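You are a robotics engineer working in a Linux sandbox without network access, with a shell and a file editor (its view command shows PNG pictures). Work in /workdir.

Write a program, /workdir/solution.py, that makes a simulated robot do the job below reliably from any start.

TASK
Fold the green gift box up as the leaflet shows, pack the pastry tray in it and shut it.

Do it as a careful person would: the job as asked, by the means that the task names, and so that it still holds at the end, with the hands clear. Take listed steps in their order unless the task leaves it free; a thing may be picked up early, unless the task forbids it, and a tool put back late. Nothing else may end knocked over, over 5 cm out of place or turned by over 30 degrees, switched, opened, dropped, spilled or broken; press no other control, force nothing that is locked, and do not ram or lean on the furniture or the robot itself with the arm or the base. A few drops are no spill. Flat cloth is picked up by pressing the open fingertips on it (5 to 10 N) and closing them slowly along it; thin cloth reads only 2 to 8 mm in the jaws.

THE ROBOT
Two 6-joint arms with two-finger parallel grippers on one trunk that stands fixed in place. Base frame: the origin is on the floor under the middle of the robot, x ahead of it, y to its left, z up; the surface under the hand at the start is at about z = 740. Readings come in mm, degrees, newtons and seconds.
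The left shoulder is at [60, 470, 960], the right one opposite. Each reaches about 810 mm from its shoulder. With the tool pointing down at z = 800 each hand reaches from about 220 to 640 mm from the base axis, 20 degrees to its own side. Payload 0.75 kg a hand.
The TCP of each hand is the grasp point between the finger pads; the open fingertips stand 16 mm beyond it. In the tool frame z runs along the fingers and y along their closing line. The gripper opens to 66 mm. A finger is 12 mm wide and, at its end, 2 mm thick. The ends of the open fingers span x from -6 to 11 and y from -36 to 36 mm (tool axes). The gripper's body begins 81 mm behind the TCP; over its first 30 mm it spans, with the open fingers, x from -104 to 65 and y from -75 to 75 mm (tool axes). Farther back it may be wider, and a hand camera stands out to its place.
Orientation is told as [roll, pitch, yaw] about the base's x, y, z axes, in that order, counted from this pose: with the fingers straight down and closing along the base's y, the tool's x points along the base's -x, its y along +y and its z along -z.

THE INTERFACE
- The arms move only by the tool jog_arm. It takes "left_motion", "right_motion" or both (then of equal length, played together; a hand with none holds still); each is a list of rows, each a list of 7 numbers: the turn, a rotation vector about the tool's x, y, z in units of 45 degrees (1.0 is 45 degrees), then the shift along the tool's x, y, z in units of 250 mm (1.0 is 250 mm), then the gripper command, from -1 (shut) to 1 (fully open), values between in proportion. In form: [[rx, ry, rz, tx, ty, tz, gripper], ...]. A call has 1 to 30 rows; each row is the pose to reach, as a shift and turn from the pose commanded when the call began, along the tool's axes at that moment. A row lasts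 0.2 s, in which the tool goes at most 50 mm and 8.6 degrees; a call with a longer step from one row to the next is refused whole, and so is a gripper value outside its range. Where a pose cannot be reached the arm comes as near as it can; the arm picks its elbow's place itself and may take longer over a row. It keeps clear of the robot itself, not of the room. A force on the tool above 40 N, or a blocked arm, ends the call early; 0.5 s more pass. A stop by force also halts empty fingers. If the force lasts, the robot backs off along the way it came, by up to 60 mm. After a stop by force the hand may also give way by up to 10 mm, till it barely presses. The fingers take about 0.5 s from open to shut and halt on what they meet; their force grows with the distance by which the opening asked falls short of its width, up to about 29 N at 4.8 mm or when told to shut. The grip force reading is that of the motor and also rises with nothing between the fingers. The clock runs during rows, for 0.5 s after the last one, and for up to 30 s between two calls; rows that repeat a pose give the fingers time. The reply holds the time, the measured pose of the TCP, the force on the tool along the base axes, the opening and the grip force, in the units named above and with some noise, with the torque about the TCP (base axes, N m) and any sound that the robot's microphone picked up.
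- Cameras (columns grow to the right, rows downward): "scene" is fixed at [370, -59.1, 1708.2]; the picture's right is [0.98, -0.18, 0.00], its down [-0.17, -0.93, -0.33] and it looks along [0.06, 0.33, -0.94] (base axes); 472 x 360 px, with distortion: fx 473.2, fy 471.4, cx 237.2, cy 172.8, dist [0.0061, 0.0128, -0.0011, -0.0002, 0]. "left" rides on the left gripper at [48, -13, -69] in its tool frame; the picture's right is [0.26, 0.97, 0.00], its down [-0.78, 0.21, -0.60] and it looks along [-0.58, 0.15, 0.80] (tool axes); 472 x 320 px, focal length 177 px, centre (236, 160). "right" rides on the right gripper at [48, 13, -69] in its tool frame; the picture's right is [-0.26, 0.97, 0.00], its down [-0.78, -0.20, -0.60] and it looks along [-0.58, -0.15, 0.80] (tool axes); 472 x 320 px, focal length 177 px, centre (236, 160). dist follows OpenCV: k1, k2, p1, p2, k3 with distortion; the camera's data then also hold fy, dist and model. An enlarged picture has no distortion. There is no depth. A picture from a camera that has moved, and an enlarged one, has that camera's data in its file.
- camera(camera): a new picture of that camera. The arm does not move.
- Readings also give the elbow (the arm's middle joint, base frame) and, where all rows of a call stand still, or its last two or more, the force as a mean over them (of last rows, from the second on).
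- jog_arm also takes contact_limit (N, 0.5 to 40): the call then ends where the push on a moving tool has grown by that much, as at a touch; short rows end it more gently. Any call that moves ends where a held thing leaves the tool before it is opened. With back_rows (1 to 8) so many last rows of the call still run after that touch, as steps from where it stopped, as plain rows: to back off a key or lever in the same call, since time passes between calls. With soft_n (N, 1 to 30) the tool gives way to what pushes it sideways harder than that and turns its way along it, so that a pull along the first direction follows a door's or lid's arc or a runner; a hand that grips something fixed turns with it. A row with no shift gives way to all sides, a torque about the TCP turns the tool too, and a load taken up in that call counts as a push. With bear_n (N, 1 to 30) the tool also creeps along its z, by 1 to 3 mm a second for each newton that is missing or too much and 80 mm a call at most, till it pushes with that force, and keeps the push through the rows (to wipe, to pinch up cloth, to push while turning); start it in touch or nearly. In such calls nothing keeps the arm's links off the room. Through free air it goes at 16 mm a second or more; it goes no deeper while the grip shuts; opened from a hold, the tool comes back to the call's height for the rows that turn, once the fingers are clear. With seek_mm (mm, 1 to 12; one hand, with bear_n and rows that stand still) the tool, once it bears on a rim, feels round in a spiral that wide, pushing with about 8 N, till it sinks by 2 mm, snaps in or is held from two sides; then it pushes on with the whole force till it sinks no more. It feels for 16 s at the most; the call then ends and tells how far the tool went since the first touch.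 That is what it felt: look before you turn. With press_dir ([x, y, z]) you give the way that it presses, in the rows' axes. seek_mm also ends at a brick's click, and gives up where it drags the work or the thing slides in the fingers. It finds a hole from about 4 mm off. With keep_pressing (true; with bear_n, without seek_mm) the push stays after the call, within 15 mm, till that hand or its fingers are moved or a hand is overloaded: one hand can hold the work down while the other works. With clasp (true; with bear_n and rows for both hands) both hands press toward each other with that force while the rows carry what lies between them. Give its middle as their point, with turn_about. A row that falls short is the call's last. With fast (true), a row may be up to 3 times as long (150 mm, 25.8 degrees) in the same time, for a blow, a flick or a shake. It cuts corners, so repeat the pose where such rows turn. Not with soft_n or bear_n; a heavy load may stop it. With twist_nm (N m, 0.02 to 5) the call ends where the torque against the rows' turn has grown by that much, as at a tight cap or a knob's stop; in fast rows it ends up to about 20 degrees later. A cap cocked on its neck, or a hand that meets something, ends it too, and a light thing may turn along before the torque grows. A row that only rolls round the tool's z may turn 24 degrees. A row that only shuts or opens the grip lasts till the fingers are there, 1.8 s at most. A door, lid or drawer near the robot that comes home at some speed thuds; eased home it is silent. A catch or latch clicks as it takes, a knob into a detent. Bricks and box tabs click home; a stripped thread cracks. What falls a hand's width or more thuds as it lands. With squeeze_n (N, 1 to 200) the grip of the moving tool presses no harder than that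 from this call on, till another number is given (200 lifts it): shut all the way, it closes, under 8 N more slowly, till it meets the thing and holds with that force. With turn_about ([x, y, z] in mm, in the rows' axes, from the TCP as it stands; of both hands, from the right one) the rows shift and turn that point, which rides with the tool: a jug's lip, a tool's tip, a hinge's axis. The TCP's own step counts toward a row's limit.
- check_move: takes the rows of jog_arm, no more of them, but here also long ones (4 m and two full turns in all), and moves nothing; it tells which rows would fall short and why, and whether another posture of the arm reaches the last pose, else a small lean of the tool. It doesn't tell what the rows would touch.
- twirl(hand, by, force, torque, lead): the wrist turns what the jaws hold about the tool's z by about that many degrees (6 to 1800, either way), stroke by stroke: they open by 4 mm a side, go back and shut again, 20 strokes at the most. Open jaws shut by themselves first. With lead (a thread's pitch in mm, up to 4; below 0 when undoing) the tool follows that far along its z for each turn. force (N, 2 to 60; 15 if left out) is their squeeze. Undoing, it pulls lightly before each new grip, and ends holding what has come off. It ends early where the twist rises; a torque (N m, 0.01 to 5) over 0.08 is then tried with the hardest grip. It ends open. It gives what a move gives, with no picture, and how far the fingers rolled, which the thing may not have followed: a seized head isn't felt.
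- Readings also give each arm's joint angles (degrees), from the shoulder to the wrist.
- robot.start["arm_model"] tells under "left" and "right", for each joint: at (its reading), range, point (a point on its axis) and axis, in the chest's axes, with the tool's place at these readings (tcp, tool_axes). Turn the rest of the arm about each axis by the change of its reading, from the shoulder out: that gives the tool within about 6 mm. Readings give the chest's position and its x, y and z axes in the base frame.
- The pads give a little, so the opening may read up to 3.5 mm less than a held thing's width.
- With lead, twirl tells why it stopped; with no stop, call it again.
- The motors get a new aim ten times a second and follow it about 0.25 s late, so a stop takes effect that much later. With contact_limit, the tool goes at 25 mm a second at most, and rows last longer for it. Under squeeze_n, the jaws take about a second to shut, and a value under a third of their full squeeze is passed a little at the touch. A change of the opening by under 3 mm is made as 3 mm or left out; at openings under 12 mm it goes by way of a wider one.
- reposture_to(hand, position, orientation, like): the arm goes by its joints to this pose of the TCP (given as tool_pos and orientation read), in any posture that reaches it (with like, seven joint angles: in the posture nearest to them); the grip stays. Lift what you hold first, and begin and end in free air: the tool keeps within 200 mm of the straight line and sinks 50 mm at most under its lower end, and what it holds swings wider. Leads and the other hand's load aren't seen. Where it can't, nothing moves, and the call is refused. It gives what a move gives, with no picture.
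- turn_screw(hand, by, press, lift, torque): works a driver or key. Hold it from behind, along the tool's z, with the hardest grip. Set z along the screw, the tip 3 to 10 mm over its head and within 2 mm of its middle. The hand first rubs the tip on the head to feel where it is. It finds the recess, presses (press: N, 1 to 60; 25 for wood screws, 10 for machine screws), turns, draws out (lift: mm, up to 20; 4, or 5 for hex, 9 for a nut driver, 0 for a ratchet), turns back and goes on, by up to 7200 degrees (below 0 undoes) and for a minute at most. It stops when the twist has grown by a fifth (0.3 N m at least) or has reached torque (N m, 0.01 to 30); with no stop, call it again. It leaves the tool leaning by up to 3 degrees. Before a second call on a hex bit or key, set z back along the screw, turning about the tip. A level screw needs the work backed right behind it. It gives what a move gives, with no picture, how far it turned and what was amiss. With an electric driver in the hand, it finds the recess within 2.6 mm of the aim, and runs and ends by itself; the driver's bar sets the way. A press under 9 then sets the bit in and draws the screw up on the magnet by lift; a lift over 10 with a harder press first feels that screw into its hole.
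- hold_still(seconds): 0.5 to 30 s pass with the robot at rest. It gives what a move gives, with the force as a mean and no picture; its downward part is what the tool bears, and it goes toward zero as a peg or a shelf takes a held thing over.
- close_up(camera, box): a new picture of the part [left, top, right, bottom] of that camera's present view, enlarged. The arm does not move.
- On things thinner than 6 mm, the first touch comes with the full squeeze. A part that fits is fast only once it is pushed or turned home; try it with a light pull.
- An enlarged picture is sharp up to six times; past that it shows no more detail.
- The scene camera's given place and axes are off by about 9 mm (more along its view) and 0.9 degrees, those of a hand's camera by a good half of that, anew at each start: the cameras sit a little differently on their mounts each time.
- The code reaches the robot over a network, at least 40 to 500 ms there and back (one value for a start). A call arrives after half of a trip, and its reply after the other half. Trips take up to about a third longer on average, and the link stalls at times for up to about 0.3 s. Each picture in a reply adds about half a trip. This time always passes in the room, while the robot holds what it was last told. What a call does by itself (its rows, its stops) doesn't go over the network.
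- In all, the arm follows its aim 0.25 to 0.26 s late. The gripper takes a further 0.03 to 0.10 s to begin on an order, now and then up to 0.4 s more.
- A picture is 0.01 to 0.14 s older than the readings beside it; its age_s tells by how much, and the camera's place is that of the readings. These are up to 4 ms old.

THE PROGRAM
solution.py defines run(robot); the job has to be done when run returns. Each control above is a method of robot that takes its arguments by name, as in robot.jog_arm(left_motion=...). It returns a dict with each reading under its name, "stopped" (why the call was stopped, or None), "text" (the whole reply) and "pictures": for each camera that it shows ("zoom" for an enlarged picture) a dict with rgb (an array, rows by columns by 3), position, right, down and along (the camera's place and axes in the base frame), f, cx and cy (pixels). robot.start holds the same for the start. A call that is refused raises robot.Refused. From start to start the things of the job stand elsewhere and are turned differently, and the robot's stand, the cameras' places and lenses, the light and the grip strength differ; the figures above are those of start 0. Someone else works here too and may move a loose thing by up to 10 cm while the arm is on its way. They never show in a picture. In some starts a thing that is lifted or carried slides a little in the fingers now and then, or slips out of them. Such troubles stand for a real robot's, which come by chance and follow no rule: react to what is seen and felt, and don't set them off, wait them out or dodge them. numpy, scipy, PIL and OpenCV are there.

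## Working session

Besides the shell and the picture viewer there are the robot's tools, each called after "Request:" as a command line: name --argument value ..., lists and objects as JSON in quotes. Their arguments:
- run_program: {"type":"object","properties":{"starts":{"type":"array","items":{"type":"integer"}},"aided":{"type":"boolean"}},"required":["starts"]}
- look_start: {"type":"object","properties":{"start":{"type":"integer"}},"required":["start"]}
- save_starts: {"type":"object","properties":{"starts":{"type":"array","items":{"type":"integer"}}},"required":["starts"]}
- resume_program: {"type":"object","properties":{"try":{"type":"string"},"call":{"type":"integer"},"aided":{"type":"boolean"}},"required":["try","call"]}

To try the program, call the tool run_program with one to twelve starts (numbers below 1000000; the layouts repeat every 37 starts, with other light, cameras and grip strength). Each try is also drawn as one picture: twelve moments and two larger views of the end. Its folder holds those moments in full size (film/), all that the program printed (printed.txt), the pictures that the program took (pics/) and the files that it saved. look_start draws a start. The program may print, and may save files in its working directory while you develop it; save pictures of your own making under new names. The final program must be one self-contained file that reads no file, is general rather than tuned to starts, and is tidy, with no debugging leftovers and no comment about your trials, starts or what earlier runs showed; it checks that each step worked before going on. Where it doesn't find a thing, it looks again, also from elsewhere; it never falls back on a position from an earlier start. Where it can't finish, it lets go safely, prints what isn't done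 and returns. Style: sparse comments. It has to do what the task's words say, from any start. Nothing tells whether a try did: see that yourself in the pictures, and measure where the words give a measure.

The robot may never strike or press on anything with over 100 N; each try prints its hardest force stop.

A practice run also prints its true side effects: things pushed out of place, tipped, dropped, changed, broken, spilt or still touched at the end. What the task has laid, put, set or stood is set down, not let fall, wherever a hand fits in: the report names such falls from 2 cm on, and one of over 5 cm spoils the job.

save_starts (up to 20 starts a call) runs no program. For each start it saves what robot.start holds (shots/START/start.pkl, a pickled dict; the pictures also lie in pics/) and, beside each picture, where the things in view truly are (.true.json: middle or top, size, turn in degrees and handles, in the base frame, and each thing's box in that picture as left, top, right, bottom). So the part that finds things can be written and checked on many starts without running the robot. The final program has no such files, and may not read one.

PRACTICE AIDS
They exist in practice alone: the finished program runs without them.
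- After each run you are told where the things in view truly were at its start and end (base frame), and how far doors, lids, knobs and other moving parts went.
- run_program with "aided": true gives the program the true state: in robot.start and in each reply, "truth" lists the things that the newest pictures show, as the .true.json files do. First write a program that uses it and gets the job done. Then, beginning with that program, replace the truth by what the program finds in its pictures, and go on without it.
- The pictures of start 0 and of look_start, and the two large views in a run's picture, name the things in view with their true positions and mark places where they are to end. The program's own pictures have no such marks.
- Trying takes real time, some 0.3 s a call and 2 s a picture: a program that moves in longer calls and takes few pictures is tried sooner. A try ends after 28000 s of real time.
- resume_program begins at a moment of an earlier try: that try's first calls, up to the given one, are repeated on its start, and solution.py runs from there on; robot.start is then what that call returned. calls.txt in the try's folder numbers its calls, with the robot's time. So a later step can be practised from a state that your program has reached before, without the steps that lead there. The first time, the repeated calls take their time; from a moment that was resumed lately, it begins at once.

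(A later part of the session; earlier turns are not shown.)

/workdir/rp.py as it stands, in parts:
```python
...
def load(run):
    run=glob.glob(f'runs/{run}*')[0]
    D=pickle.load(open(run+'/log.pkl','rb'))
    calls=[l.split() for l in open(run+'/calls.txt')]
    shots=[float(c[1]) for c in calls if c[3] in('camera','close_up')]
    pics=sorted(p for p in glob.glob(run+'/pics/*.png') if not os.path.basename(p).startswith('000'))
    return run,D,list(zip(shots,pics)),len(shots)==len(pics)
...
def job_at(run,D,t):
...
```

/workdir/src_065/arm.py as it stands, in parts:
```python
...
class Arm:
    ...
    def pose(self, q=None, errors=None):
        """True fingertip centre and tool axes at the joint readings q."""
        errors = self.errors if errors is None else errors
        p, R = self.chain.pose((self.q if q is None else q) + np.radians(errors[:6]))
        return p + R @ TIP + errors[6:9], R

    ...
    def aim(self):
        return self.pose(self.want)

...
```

View /workdir/v/a.png

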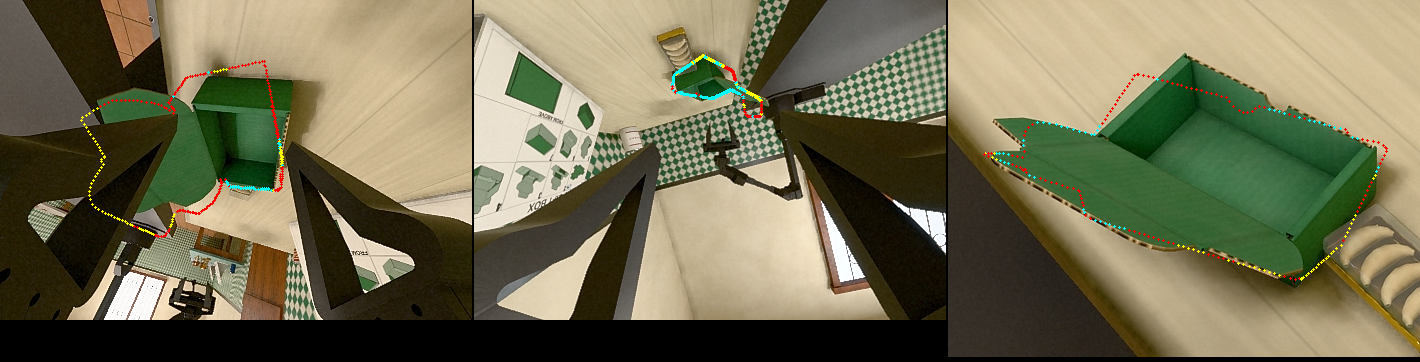

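```bash
cd /workdir && ./sl 066_start3022 | awk '/^## 2/,/^## 3/' | cut -c1-220; echo ------; ./lg 066_start3026 2>/dev/null | awk '/^## 7/,/^## 8/' | cut -c1-250
```

```text
## 2 lay the blank out  t=43
 43.0 located | box 338,94,741 y13 t0 tray 480,-334,754 y90 t0  | est 337.6,96.1 y12.8 
 47.5 look 378 0.89 | box 338,94,741 y13 t0 tray 480,-334,754 y90 t0  | est 337.6,96.0 y12.8 
 54.2 slid l[  6.3 -94.2   4.8] e[ 1.4 -1.4  1.8] F[-2 14 10] w0 | box 338,16,741 y13 t0 tray 480,-334,754 y90 t0 
 59.6 located | box 338,15,741 y13 t0 tray 480,-334,754 y90 t0  | est 337.6,17.5 y13.2 
 64.5 look 501 0.95 | box 338,15,741 y13 t0 tray 480,-334,754 y90 t0  | est 337.7,17.5 y13.2 
   !! stopped in row 9 (right hand): the force on the tool passed its limit at 40 N (the reading []
  ** FAILED stopped in row 9 (right hand): the force on the tool passed its limit at 40 N (the readings are from after the stop); the commanded pose is now the me
 84.8 located | box 336,17,742 y18 t0 tray 480,-334,754 y90 t0  | est 336.1,18.7 y17.7 
 84.8 located | box 336,17,742 y18 t0 tray 480,-334,754 y90 t0  | est 336.1,18.7 y17.7 
 90.2 look 489 0.93 | box 336,17,742 y18 t0 tray 480,-334,754 y90 t0  | est 336.1,18.7 y17.7 
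 99.3 slid l[ 30.  146.9   3.8] e[-2.9  1.1  0.8] F[ 6 -4  5] w0 r[196.  -75.6   6.8] e[ 3.1 -3.8  1.5] F[-11  -8  10] w0 | box 360,1,742 y80 t0 tray 480,-334,754 y90 t0 
105.1 located | box 360,1,742 y80 t0 tray 480,-334,754 y90 t0  | est 359.8,2.9 y80.3 
110.3 look 395 0.95 | box 360,1,742 y80 t0 tray 480,-334,754 y90 t0  | est 359.8,3.0 y80.3 
116.7 slid l[159.1  66.3   3.9] e[2.9 2.5 1. ] F[-1 -9  2] w0 r[  37.  -176.     6.5] e[0.6 2.3 1.1] F[-13   7  12] w0 | box 370,-1,742 y90 t0 tray 480,-334,754 y90 t0 
122.5 located | box 370,-1,742 y90 t0 tray 480,-334,754 y90 t0  | est 370.1,1.1 y90.1 
128.3 survey | box 370,-1,742 y90 t0 tray 480,-334,754 y90 t0  | est 370.8,0.3 y90.1 
     n 11 11 misfit 1.8687844769972677
134.0 survey | box 370,-1,742 y90 t0 tray 480,-334,754 y90 t0  | est 370.0,1.1 y90.1 
     n 14 15 misfit 1.8616192571753793
140.0 survey | box 370,-1,742 y90 t0 tray 480,-334,754 y90 t0  | est 369.2,1.5 y90.1 
     n 17 19 misfit 1.8750842084812085
## 3 raise the front wall  t=140
------
## 7 lock the left wall t=338
340 look 401 0.95 | 385,-1 y179 RFe=74 RBe=85 LFe=80 LBe=86 F=84 B=82 lid=-46 | est 381,1 y179 F=84 B=83 lid=-47 tuck=4 LFe=82 LBe=85 RFe=83 RBe=84
344 holding l[-9 -27 3] e[2 0 0] F[3 -4 16] w0 | 385,-1 y179 RFe=74 RBe=85 LFe=80 LBe=86 F=84 B=82 lid=-46
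353 squared r[-3 71 47] e[-3 1 -3] F[0 1 4] w38 | 385,-1 y179 RFe=74 RBe=85 LFe=78 LBe=82 F=87 B=86 lid=-47
362 bearing r[-16 169 5] e[1 -0 -0] F[3 13 7] w66 | 385,-1 y179 RFe=74 RBe=85 LFe=77 LBe=82 B=85 lid=-47
365 pried r[-17 147 50] e[0 1 -0] F[3 8 1] w66 | 385,0 y179 Lt=13 Li=41 RFe=74 RBe=85 LFe=77 LBe=82 B=85 lid=-47
369 look 353 0.95 | 385,0 y179 Li=16 RFe=74 RBe=85 LFe=77 LBe=82 B=85 lid=-47 | est 381,2 y179 B=85 lid=-47 tuck=4 LFe=82 LBe=85 Li=8 RFe=83 RBe=84
377 rolled r[-3 73 14] e[-3 1 0] F[6 7 4] w33 | 385,1 y179 Lt=36 Li=114 RFe=74 RBe=85 F=84 B=84 lid=-47
382 pinched r[1 83 10] e[1 -1 -1] F[6 7 3] w8 | 383,2 y178 t1 Lt=60 Li=119 RFe=74 RBe=85 F=84 B=84
386 borne r[-0 83 3] e[-1 0 -7 ] F[1 2 15] w10 | 384,2 y178 Lt=61 Li=119 RFe=74 RBe=85 F=84 B=84
393 look 360 0.93 | 385,6 y179 Lt=33 Li=67 Lo=52 RFe=74 RBe=85 LFe=87 LBe=86 F=84 B=84 | est 382,8 y179 F=84 B=84 lid=-48 tuck=4 Lo=50 Li=50 RFe=83 RBe=84
 ** FAILED the left outer panel stands at only 50 degrees
408 located | 385,6 y179 Lt=33 Li=67 Lo=52 RFe=74 RBe=85 LFe=87 LBe=86 tuck=3 | est 382,9 y179 F=84 B=84 lid=-48 tuck=4 Lo=50 Li=50 RFe=83 RBe=84
418 look 803 0.95 | 385,6 y179 Lt=33 Li=67 Lo=52 RFe=74 RBe=85 LFe=87 LBe=86 tuck=3 | est 382,9 y179 F=85 B=84 lid=-47 tuck=4 Lo=49 Li=51 RFe=84 RBe=85
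429 look 339 0.92 | 385,6 y179 Lt=33 Li=67 Lo=52 RFe=74 RBe=85 LFe=87 LBe=86 F=84 B=84 lid=-48 | est 382,9 y179 F=85 B=84 lid=-47 tuck=4 Lo=49 Li=51 RFe=84 RBe=85
435 holding l[-11 -27 4 ] e[0 0 0] F[-5 4 14] w0 | 385,7 y179 Lt=33 Li=67 Lo=52 RFe=74 RBe=85 LFe=87 LBe=86 F=84 B=84 lid=-48
437 look 315 0.92 | 385,7 y179 Lt=33 Li=67 Lo=51 RFe=74 RBe=85 LFe=87 LBe=86 F=84 B=84 lid=-48 | est 381,9 y179 F=84 B=84 lid=-47 tuck=4 Lo=49 Li=51 RFe=84 RBe=85
445 rolled r[0 73 14 ] e[0 1 -0] F[5 7 2] w34 | 384,8 y179 Lt=47 Li=104 RFe=74 RBe=85 F=84 B=84 lid=-48
450 pinched r[0 83 10] e[0 -1 -2] F[7 9 4] w8 | 385,8 y178 t1 Lt=62 Li=118 RFe=74 RBe=84 F=84 B=84
453 borne r[-0 85 3] e[-0 1 -6] F[2 2 16] w10 | 385,7 y179 Lt=62 Li=118 RFe=74 RBe=84 F=84 B=84
465 look 316 0.87 | 385,8 y179 Lt=34 Li=68 Lo=52 RFe=74 RBe=84 LFe=87 LBe=86 F=84 | est 382,10 y179 F=84 B=84 lid=-49 tuck=4 Lo=50 Li=60 RFe=84 RBe=85
 ** FAILED the left outer panel stands at only 50 degrees
481 located | 385,8 y179 Lt=34 Li=68 Lo=52 RFe=74 RBe=84 LFe=87 LBe=86 tuck=3 | est 382,10 y179 F=84 B=84 lid=-49 tuck=4 Lo=50 Li=60 RFe=84 RBe=85
490 look 725 0.96 | 385,8 y179 Lt=34 Li=68 Lo=52 RFe=74 RBe=84 LFe=87 LBe=86 tuck=3 | est 381,10 y179 F=84 B=83 lid=-48 tuck=4 Lo=51 Li=61 RFe=85 RBe=87
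500 look 300 0.90 | 385,8 y179 Lt=34 Li=68 Lo=52 RFe=74 RBe=84 LFe=87 LBe=86 F=84 B=84 lid=-49 | est 382,10 y179 F=84 B=83 lid=-48 tuck=4 Lo=51 Li=61 RFe=85 RBe=87
505 holding l[-9 -26 3] e[2 1 0] F[2 -2 14] w0 | 385,8 y179 Lt=34 Li=68 Lo=52 RFe=74 RBe=84 LFe=87 LBe=86 F=84 B=84 lid=-49
507 look 256 0.71 | 385,8 y179 Lt=34 Li=68 Lo=52 RFe=74 RBe=84 LFe=87 LBe=86 F=84 B=84 lid=-49 | est 381,10 y179 F=84 B=84 lid=-49 tuck=4 Lo=51 Li=60 RFe=85 RBe=87
516 rolled r[-0 74 11] e[-0 1 -2] F[6 8 3] w35 | 385,8 y179 Lt=48 Li=104 RFe=74 RBe=84 F=84 B=84 lid=-49
520 pinched r[-0 84 10] e[-0 -0 -1] F[7 8 4] w9 | box 386,9,743 y178 t1 Lt=61 Li=118 RFe=74 RBe=84 F=84 B=84
524 borne r[-1 84 7] e[-1 -0 -2] F[4 6 20] w9 | 386,10 y179 Lt=63 Li=117 RFe=74 RBe=84 F=84 B=84
531 look 365 0.92 | 387,14 y180 Lt=35 Li=68 Lo=52 RFe=74 RBe=84 LFe=87 LBe=86 F=84 B=84 | est 384,17 y180 F=84 B=84 lid=-49 tuck=4 Lo=50 Li=50 RFe=85 RBe=87
 ** FAILED the left outer panel stands at only 50 degrees
546 located | 387,14 y180 Lt=35 Li=68 Lo=52 RFe=74 RBe=84 LFe=87 LBe=86 tuck=3 | est 384,17 y180 F=84 B=84 lid=-49 tuck=4 Lo=50 Li=50 RFe=85 RBe=87
556 look 791 0.95 | 387,14 y180 Lt=35 Li=68 Lo=52 RFe=74 RBe=84 LFe=87 LBe=86 tuck=3 | est 384,17 y180 F=84 B=83 lid=-48 tuck=4 Lo=50 Li=51 RFe=86
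568 look 350 0.96 | 387,14 y180 Lt=35 Li=68 Lo=52 RFe=74 RBe=84 LFe=87 LBe=86 F=84 B=84 lid=-49 | est 384,17 y180 F=84 B=83 lid=-48 tuck=4 Lo=50 Li=51 RFe=86
575 turned r[-49 63 35] e[0 0 -0] F[-12 -14 -4] w2 | 385,-4 y179 Lt=35 Li=68 Lo=52 RFe=74 RBe=84 LFe=87 LBe=86 B=83 lid=-49
580 located | 385,-4 y179 Lt=35 Li=68 Lo=52 RFe=74 RBe=84 LFe=87 LBe=86 | est 381,-1 y179 F=84 B=83 lid=-48 tuck=4 Lo=50 Li=51 RFe=86
585 look 217 0.85 | 385,-4 y179 Lt=35 Li=68 Lo=52 RFe=74 RBe=84 LFe=87 LBe=86 B=83 lid=-49 | est 381,-1 y179 F=84 B=83 lid=-48 tuck=4 Lo=50 Li=51 RFe=86
590 holding l[-11 -25 4 ] e[0 2 0] F[-1 -1 13] w0 | 385,-4 y179 Lt=35 Li=68 Lo=52 RFe=74 RBe=84 LFe=87 LBe=86 B=83 lid=-49
592 look 326 0.91 | 385,-4 y179 Lt=35 Li=68 Lo=52 RFe=74 RBe=84 LFe=87 LBe=86 B=83 lid=-49 | est 381,-1 y179 B=82 lid=-48 tuck=4 Lo=50 Li=52 RFe=86
600 rolled r[-0 72 14] e[-0 0 0] F[6 6 3] w33 | 385,-3 y179 Lt=49 Li=102 RFe=74 RBe=84 B=83 lid=-49
605 pinched r[-0 82 11] e[-0 -2 -0] F[6 7 2] w8 | box 385,-1,743 y178 t1 Lt=66 Li=114 RFe=74 RBe=84 B=83
609 borne r[-1 84 4 ] e[-1 1 -7] F[4 6 16] w10 | 386,-3 y179 Lt=74 Li=107 RFe=74 RBe=84 B=83
616 look 288 0.88 | 387,2 y179 Lt=70 Li=109 RFe=74 RBe=84 B=83 | est 383,3 y179 lid=-59 tuck=4 RFe=86
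 !! ['heard: click']
625 pressed r[0 83 57] e[0 -0 0] F[0 1 8] w0 | 387,2 y179 RFe=74 RBe=84
630 look 239 0.93 | 387,1 y179 Li=87 RFe=74 RBe=84 tuck=3 | est 383,3 y179 lid=-50 tuck=4 RFe=86
## 8 lock the right wall t=631
```

```bash
cd /workdir && cat src/fold1.py src/fold2.py
```

```text
WALL, LID, TUCK = 55.0, 99.7, 48.7
LID_NEAR = [378, 0, 180]


class Crease:
    """A crease: a point on it, the way in which its panel lies when flat and the way in which it folds."""

    def __init__(self, origin, out, up):
        self.origin, self.out, self.up = origin, out, up

    def along(self, angle):
        return np.cos(np.radians(angle)) * self.out + np.sin(np.radians(angle)) * self.up

    def at(self, radius, angle, under=0.0):
        return self.origin + radius * self.along(angle) - under * self.along(angle + 90)

    def angle_of(self, place, under=0.0):
        out, up = np.array([self.out, self.up]) @ (place - self.origin)
        return (np.degrees(np.arctan2(up, out) + under / np.hypot(out, up)) + 90) % 360 - 90

    def hand(self, lean):
        """Tool axes that lean outward and close across a level crease."""
        return hand_axes(self.along(90 - lean), self.along(-lean) * np.sign(self.out[1]))

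    def finger(self, place, lean, width=OPEN):
        """The goal that brings the inner edge of the outer fingertip to the place."""
        return place - width / 2 * self.along(-lean), self.hand(lean), width


class Walls(Carrying):
    """Raising the front and back walls. Card springs back, so each is folded far past its place."""

    def crease(self, name, across=0):
        """The crease of that panel, this far along it from the box's middle line."""
        parent, at, axis, _ = PANELS[name]
        R, t = self.box.frames()[parent]
        return Crease(t + R @ (at + across * np.abs(axis)), R @ np.cross(UP, axis), R[:, 2])

    def demand(self, name, least):
        if self.box.state[name] < least:
            raise Failed(f'the {name} panel stands at only {self.box.state[name]:.0f} degrees')

    def hold(self, holder, spot, R, worker, goal, height):
        """Press the holder's fingertips on a spot of the box while the worker takes its place."""
        self.approach({holder: (self.box.at(*spot) + 15 * UP, R, 0), worker: goal}, height)
        self.rig.move({holder: [(self.box.at(*spot) + overhang(R) * UP,), (None, None, None, -14 * UP)]}, speed=40)
        say(self, 'holding', holder)
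        if abs(holder.pose()[0][2] - holder.aim()[0][2]) > 7:
            raise Failed('the holding hand is not on the box')

    def unhold(self, holder, aside=0):
        tip, R = holder.aim()
        tip = tip - 70 * R[:, 2]
        self.rig.move({holder: [(None, None, None, FREE), (tip,), (tip + aside * holder.side * Y,)]})

    def pry(self, worker, crease, length, angle, press=8, heft=3):
        """Slide a finger along the table against the flat panel's edge, lift the edge by friction and let go."""
        edge = lambda a, gap=0: crease.finger(crease.at(length + gap, a, 0.9), 10)
        force = lambda a, lift: -(press + min(self.retries, 2)) * crease.along(a) + lift * crease.along(a + 90)
        self.rig.move({worker: [edge(8, 8)]})
        self.rig.move({worker: [edge(0, 6), (None, None, None, -10 * UP), (*edge(0), force(0, -3), 0.8)]}, speed=30)
        say(self, 'bearing', worker)
        length -= 1 + 1.3 * np.clip((worker.aim()[0] - worker.pose()[0]) @ crease.out, -3, 6)
        self.rig.move({worker: [(*edge(0), force(0, -3), 0.3), (*edge(0), force(0, 0), 0.3), (*edge(3), force(3, heft / 3), 0.6)]
                       + [(*edge(a), force(a, heft)) for a in np.linspace(10, angle, 4)]}, speed=80, rest=1)
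        say(self, 'pried', worker)
        self.rig.move({worker: [(*edge(angle - 10, 18), FREE)]})

    def overbend(self, arm, goal, angle_of, target):
        """Fold on till the hand's place tells the target angle, and wait there for the crease to set."""
        aim = target
        for _ in range(4):
            self.rig.move({arm: [goal(aim)]}, speed=30, rest=3)
            short = target - angle_of()
            if short < 1.5:
                break
            aim = min(aim + short, aim + 6, target + 12)
        self.rig.take(self.robot.hold_still(seconds=4))
        say(self, 'held %.0f %.0f' % (aim, angle_of()), arm)

    def raise_front(self):
        worker, holder = self.right, self.left
        ears = [side + ' front ear' for side in SIDES]
        self.loosen(['front'], *([ear] for ear in ears))
        if self.box.state['front'] > 83:
            return
        self.bring_box([self.middle, 0, 90])
        crease = self.crease('front', -28)
        self.hold(holder, (16, -28, CARD), crease.hand(-33), worker, crease.finger(crease.at(75, 0) + 25 * UP, 10), 90)
        crease = self.crease('front', -28)
        if self.box.state['front'] < 7:
            self.pry(worker, crease, WALL, 46)
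            self.box.state['front'] = 12
        self.rig.move({worker: [(crease.at(75, 25), crease.hand(40), 0)]}, rest=1)
        self.look([worker, holder], ['front'])
        self.demand('front', 6)
        crease = self.crease('front', -28)
        goal = lambda a: (crease.at(np.interp(a, [20, 70], [52, 44]), a, 3.3), None, None,
                          np.interp(a, [0, 20, 130, 150], [1, 3, 5, 10]) * crease.along(a + 90))
        self.rig.move({worker: [(crease.at(64, 0) + UP, crease.hand(40)), (crease.at(52, 0),)]}, speed=40)
        self.rig.move({worker: [goal(a) for a in np.linspace(8, 135, 9)]}, speed=60)
        self.box.state.update(dict.fromkeys(ears, -26), front=88)
        self.overbend(worker, goal, lambda: crease.angle_of(worker.pose()[0], 3.3), 153)
        self.rig.move({worker: [goal(130), goal(110), (goal(85)[0], None, None, FREE), (crease.at(110, 45),)]}, speed=80, rest=1)
        self.look([worker, holder], ['front'] + ears, 10, [[ear] for ear in ears])
        self.demand('front', 82)
        self.unhold(holder)

    def raise_back(self):
        worker, holder = self.left, self.right
        self.loosen(['back', 'lid'], ['lid', 'tuck'], *([side + ' back ear'] for side in SIDES))
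        if self.box.state['back'] > 82 and self.box.state['lid'] < -25:
            return
        self.bring_box([self.middle, 0, 90])
        state = self.box.state
        if state['back'] < 8 and state['lid'] < 8:
            self.lift_tuck()
            self.curl_lid()
        else:
            back, lid = self.crease('back'), state['back'] + state['lid']
            tip = back.at(WALL, state['back']) + 170 * back.along(lid)
            self.hold(holder, (-3, 0, CARD), back.hand(-22), worker, (tip, back.hand(min(90 - lid, 55)), OPEN), 200)
        self.look([worker, holder], ['back', 'lid', 'tuck'])
        self.demand('back', 8)
        self.fold_back()

    def lift_tuck(self):
        worker, holder = self.left, self.right
        crease = self.crease('tuck')
        if self.box.state['tuck'] < 7:
            self.hold(holder, (146, 0, CARD), hand_axes(leaning(-112, 40), Y), worker, crease.finger(crease.at(60, 0) + 25 * UP, 10), 75)
            self.pry(worker, self.crease('tuck'), TUCK, 38, press=9)
            self.box.state['tuck'] = 12
            self.rig.move({worker: [crease.finger(crease.at(70, 25), 50, 40)]}, rest=1)
            self.unhold(holder)
        self.hold(holder, (-3, 0, CARD), crease.hand(-22), worker, crease.finger(crease.at(70, 25), 50, 40), 70)
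        self.look([worker], ['tuck'])
        self.demand('tuck', 6)

    def curl_lid(self):
        """Pinch the tuck and swing it up, so that the lid stays clear of the table."""
        worker = self.left
        back, tuck = self.crease('back'), self.crease('tuck')
        on_tuck = lambda wall, lid, flap, depth: back.at(WALL, wall) + LID * back.along(lid) + (TUCK - depth) * back.along(flap)
        self.rig.move({worker: [tuck.finger(tuck.at(TUCK + 9, 0) + UP, 50, 40), tuck.finger(tuck.at(TUCK - 6, 0) + UP / 2, 50, 40)]}, speed=40)
        self.rig.move({worker: [back.finger(on_tuck(*pose) - 2 * UP, 50, 40) for pose in [(0, 0, 14, 8), (4, 10, 26, 14), (9, 24, 40, 22)]]
                       + [(on_tuck(9, 24, 40, 22), None, 0)]}, speed=60, rest=2)
        say(self, 'tuck pinched', worker)
        goal = lambda wall, lid, flap: (on_tuck(wall, lid, flap, 22), back.hand(90 - flap))
        self.rig.move({worker: [goal(22, 42, 48), goal(40, 66, 62), goal(60, 90, 75)]}, speed=100, rest=6)
        self.rig.move({worker: [goal(42, 66, 60), goal(22, 38, 42), (None, None, OPEN)]}, speed=100, rest=2)
        self.box.state.update({'back': 22, 'lid': 14, 'tuck': 6})

    def fold_back(self):
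        """Pinch the lid and push it along, which folds the back wall over and bends the lid back."""
        worker, holder = self.left, self.right
        back = self.crease('back')
        on_lid = lambda wall, lid, depth: back.at(WALL, wall) + depth * back.along(lid)
        wall0, lid0 = min(self.box.state['back'], 89), self.box.state['back'] + self.box.state['lid']
        self.rig.move({worker: [(on_lid(wall0, lid0, 84), back.hand(90 - lid0)), (None, None, None, None, 0.4), (None, None, 0)]}, speed=80, rest=2)
        say(self, 'pinched', worker)

        def goal(wall):
            lid = np.interp(wall, [wall0, 90, 155], [lid0, 55, 71])
            return on_lid(wall, lid, 84), back.hand(90 - lid), 0, -np.interp(wall, [23, 70, 130, 150], [1, 5, 5, 10]) * back.along(lid)

        self.rig.move({worker: [goal(a) for a in np.linspace(wall0, 128, 8)[1:]]}, speed=50)
        ears = [side + ' back ear' for side in SIDES]
        self.box.state.update(dict.fromkeys(ears, -34), back=88, lid=-38)
        self.unhold(holder, 70)
        self.rig.move({worker: [goal(140)]}, speed=40)
        self.overbend(worker, goal, lambda: back.angle_of(worker.pose()[0] + 84 * worker.pose()[1][:, 2]), 160)
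        self.rig.move({worker: [goal(130), goal(110), (on_lid(96, 78, 84), back.hand(12), 0, FREE)]}, speed=60, rest=3)
        self.rig.move({worker: [(on_lid(90, 60, 84), back.hand(30)), (None, None, 40), (on_lid(90, 60, 175),)]}, speed=90, rest=1)
        self.look([worker, holder], ['front', 'back', 'lid', 'tuck'] + ears, 10, [[ear] for ear in ears])
        self.demand('back', 79)
        self.withdraw(worker, holder, height=200)
class Sides(Walls):
    """Folding in the ears and rolling the side walls over them, with the lid toward the robot."""

    def crew(self, side):
        """The hand that works on this side of the box, and the one that holds the box."""
        return (self.right, self.left) if side == 'left' else (self.left, self.right)

    def outward(self, side):
        return SIDES[side] * self.box.axes()[:, 1]

    def ear_goal(self, side, wall, angle):
        crease = self.crease(f'{side} {wall} ear', 68.5 if wall == 'back' else -68.5)
        out, forth = (0.45, 0.22) if wall == 'front' else (0.58, 0.45)
        back = UP + np.interp(angle, [20, 110], [1, out]) * self.outward(side) + np.interp(angle, [70, 130], [0, forth]) * crease.up
        R, push = hand_axes(back, Y), crease.along(angle + 90)
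        tip = crease.at(38, angle, CARD / 2 + overhang(R, push))
        return point(*tip[:2], np.interp(angle, [60, 150], [18, 10])), R, 0, 1.3 * push * (angle > -10)

    def fold_ears(self, side):
        worker, holder = self.crew(side)
        self.bring_box(LID_NEAR)
        walls = [wall for wall in ('front', 'back') if self.box.state[f'{side} {wall} ear'] < 65]
        for wall in walls:
            name = f'{side} {wall} ear'
            start = lambda: self.ear_goal(side, wall, min(self.box.state[name], 0) - 20)[:2]
            behind = lambda: start()[0] - 28 * self.crease(name).up
            outside = behind() + 45 * self.outward(side) + 15 * UP, start()[1], 0
            if wall == walls[0]:
                self.hold(holder, (-12, -40 * SIDES[side], CARD), self.crease(side + ' outer').hand(-20), worker, outside, 85)
            self.rig.move({worker: [outside, (behind(),), start()]}, speed=90)
            self.rig.move({worker: [self.ear_goal(side, wall, a) for a in (0, 20, 40, 60, 80, 100, 120, 135, 148)]}, speed=60, rest=15)
            say(self, 'swept', worker)
            tip, R = self.ear_goal(side, wall, 60)[:2]
            self.rig.move({worker: [self.ear_goal(side, wall, a) for a in (130, 110, 90)]
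                           + [(tip, R, 0, FREE), (tip + 45 * self.outward(side) + 20 * UP,)]}, speed=80)
            self.box.state[name] = 85
        ears = [side + ' front ear', side + ' back ear']
        self.look([worker, holder], ['front', 'back', 'lid'] + ears, scans=[[ear] for ear in ears])
        for ear in ears:
            self.demand(ear, 65)
        if walls:
            self.unhold(holder)

    def square_walls(self, side):
        """Bear on both ears and draw them together, which sets the front and back walls upright."""
        worker = self.crew(side)[0]
        u = self.box.axes()[:, 0]
        R = hand_axes(UP + self.outward(side), u * SIDES[side])
        tip, outside = self.box.at(0, 70 * SIDES[side], 51), self.box.at(0, 130 * SIDES[side], 75)
        self.rig.move({worker: [(outside, R, OPEN), (tip + 20 * UP,)]})
        self.rig.move({worker: [(tip,), (None, None, None, -6 * UP), (None, None, 38, None, 1.2)]}, speed=50, rest=5)
        say(self, 'squared', worker)
        self.rig.move({worker: [(tip + 20 * UP, None, None, FREE), (outside,)]})

    def lock_side(self, side):
        worker, holder = self.crew(side)
        self.loosen([side + ' outer', side + ' top'])
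        self.bring_box(LID_NEAR)
        clicks = self.rig.clicks
        if not (self.box.standing(side) and side in self.clicked):
            self.clicked = [other for other in self.clicked if other != side]
            self.lift_side(side)
            self.roll_over(side)
            self.seat_tab(side)
        self.press_rim(side)
        if self.rig.clicks > clicks:
            self.clicked.append(side)
        self.withdraw(worker, holder)
        self.look([], ['front', 'back', 'lid'], scans=[[side + ' outer', side + ' top']])
        self.demand(side + ' outer', 90)
        if side not in self.clicked and self.retries < 2:
            raise Failed(f'the {side} wall did not click home')

    def check_sides(self):
        self.inspect()
        for side in SIDES:
            if not self.box.standing(side):
                self.lock_side(side)
                raise Failed(f'the {side} wall had sprung open')

    def lift_side(self, side):
        """Hold the box and raise the side panels' edge enough for a finger to get under it."""
        worker, holder = self.crew(side)
        outer = self.crease(side + ' outer', -18)
        ready = outer.finger(outer.at(125, 0) + 40 * UP, 10)
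        self.hold(holder, (-12, -28 * SIDES[side], CARD), outer.hand(-20), worker, ready, 85)
        if self.box.state[side + ' outer'] < 10:
            if not self.box.fixed('front'):
                self.square_walls(side)
                self.rig.move({worker: [ready]})
            if self.box.state[side + ' top'] < 4:
                top = self.crease(side + ' top', -18)
                top.origin += 3.4 * top.out
                self.pry(worker, top, 56.1, 55, heft=1)
                self.box.state[side + ' top'] = 8
        outer = self.crease(side + ' outer')
        self.rig.move({worker: [(outer.at(135, 0) + 25 * UP, outer.hand(50), 0)]}, rest=1)
        self.look([worker], ['front', 'back', side + ' top'], 5)
        self.demand(side + ' top', 3.5)

    def roll_over(self, side):
        """Scoop the side panels up, fold them between the fingers and pinch the tabs over the base."""
        worker, holder = self.crew(side)
        outer = self.crease(side + ' outer')

        def goal(wall, fold, radius, lean=None, width=None):
            inner = outer.at(55.1, wall) + 6.8 * outer.along(wall + fold / 2) + radius * outer.along(wall + fold)
            inner -= CARD / 2 * outer.along(wall + fold + 90)
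            if lean is None:
                gap = outer.at(55.1 - radius, wall, CARD / 2) - inner
                lean, width = -np.degrees(np.arctan2(gap @ UP, gap @ outer.out)), np.linalg.norm(gap)
            tip = inner + (width / 2 + 2 * (fold < 80)) * outer.along(-lean)
            return tip, outer.hand(lean), width, -np.interp(fold, [90, 130], [0, 4]) * UP

        self.rig.move({worker: [(outer.at(124, 0) + UP,), (outer.at(107, 0) + UP / 2,)]}, speed=40)
        stages = [(0, 18, 45, 50, 0), (12, 25, 38, 50, 0), (30, 35, 33, 52, 25), (50, 50, 34, 55, 48), (65, 70, 35, 55, 58),
                  (80, 90, 35, 52, 58), (90, 110, 37), (90, 130, 42), (90, 148, 47)]
        self.rig.move({worker: [goal(*stage) for stage in stages]}, speed=50)
        say(self, 'rolled', worker)
        self.unhold(holder, 30)
        self.rig.move({worker: [goal(90, 160, 47), (outer.at(11, 90, -3.4), outer.hand(-4), 0, -6 * UP)]}, speed=30, rest=4)
        say(self, 'pinched', worker)
        if worker.width > 13:
            self.rig.move({worker: [(None, None, None, -18 * UP)]}, rest=5)
            say(self, 'pinched down', worker)

    def seat_tab(self, side):
        """Stroke the pinched wall down with a light grip, so that its tabs stay at their slots."""
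        worker, holder = self.crew(side)
        outer = self.crease(side + ' outer')
        self.rig.move({worker: [(worker.pose()[0], outer.hand(-7), None, -6 * UP)]}, rest=2, squeeze_n=7)
        self.rig.move({worker: [(None, None, None, -22 * UP)]}, rest=2)
        say(self, 'borne', worker)
        tip = worker.pose()[0]
        self.rig.move({worker: [(tip, None, None, -6 * UP), (None, None, 20, FREE), (None, None, None, None, 0.4),
                                (point(*tip[:2], 14),), (None, None, OPEN)]}, speed=40, rest=2, squeeze_n=200)
        tip = point(*(tip + 12 * outer.out)[:2], 24)
        self.rig.move({worker: [(tip, outer.hand(0)), (tip + 58 * UP,)]}, speed=80, rest=1)
        self.box.state.update({f'{side} {name}': 90 for name in ('outer', 'top', 'front ear', 'back ear')}, front=89, back=89)

    def press_rim(self, side):
        """Press the rolled wall's top down, which sinks the tabs into their slots."""
        worker, holder = self.crew(side)
        rim, R = lambda: self.box.at(0, 84.5 * SIDES[side], 57), self.crease(side + ' outer').hand(0)
        self.rig.travel({worker: (rim() + 12 * self.outward(side) + 25 * UP, R, OPEN)}, 80, 1)
        self.look([worker, holder], ['front', 'back', 'lid'], scans=[[side + ' outer', side + ' top']])
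        self.demand(side + ' outer', 90)
        self.rig.move({worker: [(rim() + 12 * UP, None, 0)]}, rest=1)
        self.rig.move({worker: [(rim(),)] + 2 * [(None, None, None, -19 * UP), (None, None, None, -4 * UP)]}, speed=40)
        say(self, 'pressed', worker)
        self.rig.move({worker: [(None, None, None, FREE), (rim() + 30 * UP,)]})
```

```bash
cd /workdir && python3 - <<'E'
from rp import *
run,D,shots,ok=load('066_start3022')
for x in D['log']:
    r=x['r']
    if 63<r['time']<76:
        job,l=job_at(run,D,r['time'])
        print(r['time'],(r['stopped'] or '')[:300])
        for a in job.left,job.right:
            tip,R=a.pose(); print('   ',a.name,tip,a.aim()[0],-R[:,2]*100,np.degrees(a.q),r[a.name+'_wrist_force'],r[a.name+'_elbow'])
print([ (k['name'],k['centre'],k.get('size'),k.get('yaw')) for x in D['log'][:12] for k in (x['r'].get('truth') or []) if 'green' not in k['name']][:12])
E
for r in runs/05[56]* runs/062* runs/066*; do n=$(basename $r); ./lg $n 2>/dev/null | awk '/^## 7/,/^## 9/' | grep -E 'pinched|borne|click|FAILED|^##' | sed -E 's/.*(pinched down|pinched|borne) ([lr])\[ *([-0-9]+) +([-0-9]+) +([-0-9]+) *\].* w([0-9]+) \|(.*)/\1 \5 w\6 \7/; s/(box )?[0-9]+,-?[0-9]+(,[0-9]+)? y[0-9]+//; s/[LR][FB]e=-?[0-9]+ ?//g; s/lid=-?[0-9]+//; s/tuck=[0-9]+//; s/## ([0-9]).*/\n  \1/; s/ +/ /g; s/!! ..heard: //' | tr '\n' ';' | sed "s/^/$n/; s/; *8/\n            8/" | cut -c1-330; echo; done
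```

```text
64.5 
    left [491.8  91.9 807. ] [494.   95.2 800. ] [-0.8 18.  98.4] [38.4 48.6 59.8  9.1 63.7 35.5] [-11.4, 9.5, 1.0] [266.9, 305.9, 1114.0]
    right [ 377.8 -149.9  803.3] [ 376.3 -148.   800. ] [-29.2 -54.2  78.8] [ 37.3  20.3 125.3  95.9  15.1 -60.8] [2.7, 0.1, 3.1] [186.9, -373.2, 1220.8]
66.4 
    left [492.5  91.  764.7] [494.1  95.2 757.9] [-0.4 17.8 98.4] [38.5 52.8 60.2  9.5 59.3 34.5] [1.6, -1.5, 3.0] [274.9, 299.0, 1093.8]
    right [ 377.4 -148.4  761.8] [ 376.4 -148.   760.4] [-29.2 -54.2  78.8] [ 37.6  27.7 124.9 120.9  17.1 -86.6] [-3.7, -3.5, 5.1] [211.9, -353.0, 1198.0]
68.3 
    left [488.3  94.4 743.8] [494.   95.2 742.9] [ 1.4 17.2 98.5] [38.3 54.6 61.  10.1 57.9 33.5] [-4.4, 2.0, 11.1] [278.9, 297.2, 1085.9]
    right [ 378.7 -147.5  746.1] [ 376.3 -148.   745.4] [-29.4 -54.   78.9] [ 37.7  30.7 124.2 127.7  18.2 -93.8] [-6.6, -4.3, 12.6] [222.1, -345.0, 1188.0]
70.6 stopped in row 9 (right hand): the force on the tool passed its limit at 40 N (the readings are from after the stop); the commanded pose is now the measured one
    left [481.4 107.7 746.7] [323.2 167.7 742.9] [ 1.5 16.5 98.6] [37.7 51.6 66.4 10.1 55.9 32.6] [-11.3, 8.9, 1.8] [274.8, 303.1, 1099.9]
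    right [ 389.  -140.3  748.6] [541.8   8.9 745.4] [-29.6 -54.5  78.4] [ 37.4  31.4 121.7 123.3  17.6 -89.4] [2.7, 2.4, 1.6] [223.9, -344.2, 1185.0]
71.9 
    left [481.5 107.6 746.8] [481.4 107.7 746.7] [ 1.5 16.4 98.6] [37.8 51.6 66.2 10.  56.  32.6] [-10.9, 8.1, 3.0] [274.8, 303.1, 1099.9]
    right [ 387.4 -141.2  747.5] [ 389.  -140.3  748.6] [-29.  -54.1  79. ] [ 37.5  31.4 121.7 121.7  17.3 -87.9] [-0.1, 0.7, -2.3] [223.9, -344.2, 1185.0]
73.7 
    left [481.7 107.4 746.9] [481.4 107.7 746.7] [ 1.5 16.5 98.6] [37.7 51.7 66.2 10.1 56.  32.5] [-8.7, 8.3, 2.1] [275.0, 303.1, 1099.1]
    right [ 369.3 -175.7  815.4] [ 370.5 -174.5  818.5] [-29.3 -53.9  79. ] [ 34.6  15.5 130.   92.7  16.4 -59.7] [5.5, 4.8, -5.5] [172.8, -392.2, 1233.0]
75.0 
    left [483.1 105.3 749.5] [481.7 107.4 746.9] [ 1.3 17.1 98.5] [37.8 51.7 65.6 10.2 56.3 32.6] [-10.7, 6.8, 2.3] [275.0, 303.1, 1099.1]
    right [ 368.9 -176.1  815.3] [ 370.5 -174.5  818.5] [-29.2 -53.9  79.1] [ 34.6  15.5 130.1  92.3  16.5 -59.6] [4.8, 5.6, -6.0] [172.8, -392.2, 1233.0]
[('pastry tray', [386.0, -208.0, 754.0], [130.0, 55.0, 28.0], 76.0), ('pastry tray', [386.0, -208.0, 754.0], [130.0, 55.0, 28.0], 76.0), ('leaflet', [697.0, 207.0, 873.0], [420.0, 193.0, 265.0], -76.0), ('pastry tray', [386.0, -208.0, 754.0], [130.0, 55.0, 28.0], 76.0), ('leaflet', [697.0, 207.0, 873.0], [420.0, 193.0, 265.0], -76.0), ('pastry tray', [386.0, -208.0, 754.0], [130.0, 55.0, 28.0], 76.0), ('leaflet', [697.0, 207.0, 873.0], [420.0, 193.0, 265.0], -76.0), ('pastry tray', [386.0, -208.0, 754.0], [130.0, 55.0, 28.0], 76.0), ('pastry tray', [386.0, -208.0, 754.0], [130.0, 55.0, 28.0], 76.0), ('pastry tray', [386.0, -208.0, 754.0], [130.0, 55.0, 28.0], 76.0), ('leaflet', [697.0, 207.0, 873.0], [420.0, 193.0, 265.0], -76.0), ('pastry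 tray', [386.0, -208.0, 754.0], [130.0, 55.0, 28.0], 76.0)]
055_start113; 7;pinched 13 w9 Lt=71 Li=109 F=83 B=84; click'];borne 3 w10 Lt=81 Li=99 ;
            8;pinched 15 w9 Rt=71 Ri=109; click'];borne 4 w10 Rt=81 Ri=100; ** FAILED the box is not as it was expected;; 9;

055_start151; 7;pinched 16 w8 Lt=70 Li=110 F=86 B=86; click'];borne 5 w10 Lt=83 Li=97 ;
            8;pinched 15 w8 Rt=71 Ri=109; click'];borne 4 w10 Rt=83 Ri=98;; 9;

055_start189; 7;pinched 15 w8 Lt=70 Li=110 F=85 B=87; click'];borne 5 w10 Lt=82 Li=98 ;
            8;pinched 17 w9 Rt=70 Ri=111; click'];borne 8 w10 Rt=81 Ri=99;; 9;

055_start228; 7;pinched 12 w8 Lt=72 Li=108 F=84 B=87; click'];borne 4 w10 Lt=81 Li=99 F=87;
            8;pinched 16 w8 Rt=70 Ri=110; click'];borne 6 w10 Rt=81 Ri=100;; 9;

055_start266; 7;pinched 14 w8 Lt=69 Li=111 F=86; click'];borne 4 w10 Lt=81 Li=99 ;
            8;pinched 16 w8 Rt=71 Ri=110; click'];borne 6 w10 Rt=81 Ri=99;; 9;

055_start75; 7;pinched 13 w8 Lt=72 Li=108 F=83 B=84; click'];borne 3 w10 Lt=82 Li=99 ;
            8;pinched 15 w8 Rt=70 Ri=110; click'];borne 3 w10 Rt=83 Ri=97;; 9;

056_start304; 7;pinched 14 w8 Lt=75 Li=106 F=85 B=86; click'];borne 3 w10 Lt=82 Li=99 ;
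            8;pinched 14 w9 Rt=72 Ri=108; click'];borne 3 w10 Rt=81 Ri=100;; 9;

056_start344; 7;pinched 17 w23 Lt=97 Li=63 F=87 B=86;pinched down 17 w23 Li=68 F=87 B=86;borne 11 w26 Lt=91 Li=70 F=87 B=86; ** FAILED the left wall did not click home;pinched 9 w9 Lt=78 Li=103 B=86; click'];borne 3 w10 Lt=81 Li=99 ;
            8;pinched 16 w23 Rt=98 Ri=62;pinched down 16 w23 Rt=96 Ri=65;borne 12 w26 Ri=68; click'];; 9;

056_start382; 7;pinched 18 w23 Lt=97 Li=63 B=86;pinched down 18 w22 Lt=91 Li=70 B=86;borne 14 w25 Lt=90 Li=70 B=86; click'];
            8;pinched 11 w9 Rt=76 Ri=105; click'];borne 4 w10 Rt=80 Ri=100;; 9;


056_start459; 7;pinched 14 w9 Lt=71 Li=109 F=85 B=85; click'];borne 4 w10 Lt=82 Li=99 ;
            8;pinched 15 w8 Rt=72 Ri=108; click'];borne 3 w10 Rt=82 Ri=98;; 9;

056_start498; 7;pinched 16 w22 Lt=89 Li=74 B=86; click'];pinched down 11 w9 Lt=80 Li=100 B=86;borne 4 w10 Lt=82 Li=98 ;
            8;pinched 17 w23 Rt=97 Ri=64;pinched down 17 w22 Rt=92 Ri=69;borne 12 w26 Rt=90 Ri=72; click'];; 9;

056_start536; 7;pinched 14 w9 Lt=70 Li=110 F=85 B=85; click'];borne 3 w10 Lt=83 Li=98 ;
            8;pinched 13 w9 Lt=86 Rt=73 Ri=107 Li=94; click'];borne 3 w10 Lt=86 Rt=82 Ri=99 Li=94;; 9;

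062_start2003; 7;pinched 9 w9 Lt=76 Li=105 F=82 B=87;borne 2 w10 Lt=76 Li=104 F=82 B=87; click'];
            8;pinched 18 w22 Ri=67;pinched down 18 w21 Rt=91 Ri=70;borne 14 w25 Rt=90 Ri=70; ** FAILED the right wall did not click home; click'];pinched 11 w8 Rt=81 Ri=100;borne 2 w10 Rt=82 Ri=98;; 9;

062_start2075; 7;pinched 15 w9 Lt=71 Li=109 B=86; click'];borne 4 w10 Lt=82 Li=98 ;
            8;pinched 14 w9 Rt=70 Ri=110; click'];borne 4 w10 Rt=81 Ri=100;; 9;

062_start2097; 7;pinched 16 w21 Lt=87 Li=76 F=86;pinched down 15 w8 Lt=74 Li=106 F=86; click'];borne 3 w10 Lt=82 Li=99 ;
            8;pinched 15 w9 Rt=71 Ri=110; click'];borne 6 w10 Rt=80 Ri=100;; 9;

062_start420; 7;pinched 13 w9 Lt=72 Li=108 F=85 B=87; click'];borne 3 w10 Lt=81 Li=100 ;
            8;pinched 12 w8 Lt=92 Rt=72 Ri=108 Li=88; click'];borne 3 w10 Lt=91 Rt=81 Ri=99 Li=88;; 9;

066_start2001; 7;pinched 16 w23 Lt=92 Li=69 F=87 B=87;pinched down 16 w22 Lt=86 Li=76 F=87 B=87;borne 11 w24 Lt=84 Li=79 F=87 B=87; click'];
            8;pinched 16 w23 Ri=68;pinched down 16 w22 Rt=88 Ri=75;borne 10 w26 Rt=87 Ri=76; click'];; 9;

066_start2077; 7;pinched 11 w8 Lt=76 Li=104 F=84 B=84; click'];borne 2 w11 Lt=82 Li=99 ;
            8;pinched 15 w8 Rt=71 Ri=109; click'];borne 3 w10 Rt=82 Ri=99;; 9;

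066_start2086; 7;pinched 12 w9 Lt=74 Li=107 F=84 B=84; click'];borne 3 w10 Lt=83 Li=97 ;
            8;pinched 15 w8 Rt=71 Ri=109; click'];borne 4 w10 Rt=82 Ri=99;; 9;

066_start3018; 7;pinched 14 w8 Lt=70 Li=110 B=86; click'];borne 3 w10 Lt=83 Li=97 ;
            8;pinched 15 w8 Rt=69 Ri=111; click'];borne 3 w10 Rt=82 Ri=98;; 9;

066_start3022; 7;pinched 13 w8 Lt=75 Li=105 F=85 B=86; click'];borne 4 w10 Lt=81 Li=100 ;
            8;pinched 13 w9 Rt=70 Ri=110; click'];borne 4 w10 Rt=81 Ri=99;; 9;

066_start3023; 7;pinched 14 w8 Lt=70 Li=110 F=87 B=87; click'];borne 3 w10 Lt=81 Li=100 ;
            8;pinched 14 w8 Rt=73 Ri=108; click'];borne 4 w10 Rt=81 Ri=100;; 9;

066_start3024; 7;pinched 11 w8 Lt=77 Li=103 F=82 B=84; click'];borne 2 w10 Lt=80 Li=100 ;
            8;pinched 17 w9 Rt=69 Ri=111; click'];borne 16 w9 Rt=80 Ri=100;; 9;

066_start3026; 7;pinched 10 w8 t1 Lt=60 Li=119 F=84 B=84;borne 3 w10 Lt=61 Li=119 F=84 B=84; ** FAILED the left outer panel stands at only 50 degrees;pinched 10 w8 t1 Lt=62 Li=118 F=84 B=84;borne 3 w10 Lt=62 Li=118 F=84 B=84; ** FAILED the left outer panel stands at only 50 degrees;pinched 10 w9 t1 Lt=61 Li=118 F=84 B=84;borne 7
            8;pinched 16 w8 Lt=92 Rt=70 Ri=110 Li=87; click'];borne 6 w10 Lt=92 Rt=82 Ri=98 Li=87;; 9;

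066_start3028; 7;pinched 16 w23 Lt=98 Li=62 F=87;pinched down 17 w23 Li=65 F=87;borne 11 w27 Lt=91 Li=70 F=87; ** FAILED the left wall did not click home;pinched 9 w9 Lt=77 Li=103 F=87 B=87; click'];borne 3 w10 Lt=81 Li=100 ;
            8;pinched 17 w23 Ri=66;pinched down 17 w22 Rt=88 Ri=74;borne 11 w25 Rt=87 Ri=76; ** FAILED the right wall did not click home;pinched 9 w9 Rt=78 Ri=102 ; click'];borne 3 w10 Rt=80 Ri=100 ;; 9;

066_start3030; 7;pinched 14 w9 Lt=72 Li=108 F=84 B=86; click'];borne 3 w10 Lt=82 Li=99 ;
            8;pinched 16 w9 Rt=71 Ri=109; click'];borne 5 w10 Rt=82 Ri=98;; 9;
```

```bash
cd /workdir && for n in 066_start3026 066_start3024 066_start2086 066_start3022 062_start2003 055_start75; do echo $n; awk '/^## 7/,/^## 8/' runs/$n/log.txt | grep -E ' (rolled|pinched|borne) ' | sed -E 's/tray [0-9,-]+ y[0-9-]+ t[0-9]//; s/R[FB]e=[0-9]+ //g; s/lid=.*//' | cut -c1-200; done
```

```text
066_start3026
377.0 rolled r[-3.  73.6 14.8] e[-3.   1.   0.5] F[6 7 4] w33 | box 385,1,741 y179 t0  Lt=36 Ro=1 Li=114 Lo=88 LFe=89 LBe=89 F=84 B=84 
382.3 pinched r[ 1.3 83.1 10.6] e[ 1.3 -1.7 -1.7] F[6 7 3] w8 | box 383,2,742 y178 t1  Lt=60 Ro=1 Li=119 Lo=90 LFe=90 LBe=90 F=84 B=84
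386.1 borne r[-0.3 83.6  3.6] e[-1.6  0.6 -7. ] F[ 1  2 15] w10 | box 384,2,741 y178 t0  Lt=61 Li=119 Lo=90 LFe=90 LBe=90 F=84 B=84
445.3 rolled r[ 0.3 73.8 14. ] e[ 0.3  1.2 -0.3] F[5 7 2] w34 | box 384,8,741 y179 t0  Lt=47 Li=104 Lo=88 LFe=89 LBe=89 F=84 B=84 
450.1 pinched r[ 0.  83.8 10.3] e[ 0. -1. -2.] F[7 9 4] w8 | box 385,8,742 y178 t1  Lt=62 Ro=1 Li=118 Lo=90 LFe=90 LBe=90 F=84 B=84
453.9 borne r[-0.6 85.1  3.9] e[-0.6  1.4 -6.3] F[ 2  2 16] w10 | box 385,7,741 y179 t0  Lt=62 Ro=1 Li=118 Lo=90 LFe=90 LBe=90 F=84 B=84
516.0 rolled r[-0.5 74.4 11.5] e[-0.5  1.8 -2.7] F[6 8 3] w35 | box 385,8,741 y179 t0  Lt=48 Li=104 Lo=88 LFe=89 LBe=89 F=84 B=84 
520.9 pinched r[-0.5 84.4 10.4] e[-0.5 -0.4 -1.9] F[7 8 4] w9 | box 386,9,743 y178 t1  Lt=61 Ro=1 Li=118 Lo=90 LFe=90 LBe=90 F=84 B=84
524.6 borne r[-1.9 84.1  7.8] e[-1.4 -0.4 -2.6] F[ 4  6 20] w9 | box 386,10,741 y179 t0  Lt=63 Ro=1 Li=117 Lo=90 LFe=90 LBe=90 F=84 B=84
600.4 rolled r[-0.8 72.8 14.3] e[-0.8  0.2  0.1] F[6 6 3] w33 | box 385,-3,741 y179 t0  Lt=49 Li=102 Lo=88 LFe=89 LBe=89 F=89 B=83 
605.1 pinched r[-0.  82.6 11.6] e[-0.  -2.2 -0.7] F[6 7 2] w8 | box 385,-1,743 y178 t1  Lt=66 Ro=1 Li=114 Lo=90 LFe=90 LBe=90 F=89 B=83
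609.0 borne r[-1.3 84.2  4. ] e[-1.3  1.7 -7.6] F[ 4  6 16] w10 | box 386,-3,741 y179 t0  Lt=74 Li=107 Lo=90 LFe=90 LBe=90 F=89 B=83
066_start3024
329.0 rolled r[-0.5 72.3 13.6] e[-0.5 -0.3 -0.6] F[5 6 5] w35 | box 383,7,741 y181 t0  Lt=80 Ro=1 Li=68 Lo=90 LFe=89 LBe=90 F=82 B=84 
333.4 pinched r[ 0.2 82.7 11.1] e[ 0.2 -2.1 -1.2] F[6 8 4] w8 | box 382,9,741 y180 t0  Lt=77 Li=103 Lo=90 LFe=90 LBe=90 F=82 B=84
336.7 borne r[ 0.4 83.2  2.9] e[ 0.2  0.6 -8.2] F[-3 -2 14] w10 | box 382,9,741 y181 t0  Lt=80 Li=100 Lo=90 LFe=90 LBe=90 F=88 B=88
066_start2086
323.3 rolled r[-1.9 73.2 14.2] e[-1.9  0.6 -0. ] F[5 6 4] w35 | box 388,7,741 y181 t0  Lt=91 Li=56 Lo=90 LFe=90 LBe=90 F=84 B=84 
327.6 pinched r[ 0.1 82.2 12.3] e[ 0.1 -2.6  0. ] F[5 6 4] w9 | box 387,10,741 y180 t0  Lt=74 Li=107 Lo=90 LFe=90 LBe=90 F=84 B=84
331.5 borne r[ 1.  83.3  3.3] e[ 1.   1.1 -9. ] F[ 2  3 14] w10 | box 387,9,741 y180 t0  Lt=83 Li=97 Lo=90 LFe=90 LBe=90 F=88 B=88
066_start3022
367.7 rolled r[-2.9 74.2 15.5] e[-2.9  1.6  1.2] F[6 6 4] w35 | box 382,2,741 y180 t0  Lt=94 Li=54 Lo=90 LFe=90 LBe=90 F=84 B=86 
372.2 pinched r[-0.2 80.9 13.6] e[-0.2 -3.9  1.3] F[7 6 5] w8 | box 382,7,741 y180 t0  Lt=75 Li=105 Lo=90 LFe=90 LBe=90 F=85 B=86
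375.7 borne r[ 0.4 81.7  4. ] e[ 0.6  0.8 -9.6] F[-3 -3 14] w10 | box 381,7,741 y180 t0  Lt=81 Li=100 Lo=90 LFe=90 LBe=90 F=88 B=88
062_start2003
449.8 rolled r[-1.  74.1 14.7] e[-1.   1.6  0.4] F[5 7 4] w33 | box 390,8,741 y181 t0  Lt=72 Li=78 Lo=90 LFe=90 LBe=90 F=82 B=87 
454.7 pinched r[ 2.2 82.5  9.5] e[ 2.2 -2.3 -2.8] F[7 9 3] w9 | box 390,11,742 y180 t0  Lt=76 Li=105 Lo=90 LFe=90 LBe=90 F=82 B=87
458.6 borne r[ 2.4 83.1  2.8] e[ 0.2  0.6 -6.8] F[ 1  3 16] w10 | box 390,10,741 y180 t0  Lt=76 Li=104 Lo=90 LFe=90 LBe=90 F=82 B=87
055_start75
448.5 rolled r[-2.9 73.9 16.4] e[-2.9  1.3  2.1] F[5 6 5] w33 | box 383,4,741 y181 t0  Lt=88 Li=59 Lo=90 LFe=94 LBe=94 F=83 B=83 
453.9 pinched r[ 0.4 80.9 13.9] e[ 0.4 -3.9  1.6] F[3 5 6] w8 | box 382,9,741 y180 t0  Lt=72 Li=108 Lo=90 LFe=90 LBe=90 F=83 B=84
458.4 borne r[ 1.1 81.1  3.5] e[  0.7   0.1 -10.4] F[-1  0 11] w10 | box 382,9,741 y180 t0  Lt=82 Li=99 Lo=90 LFe=90 LBe=90 F=88 B=88
```

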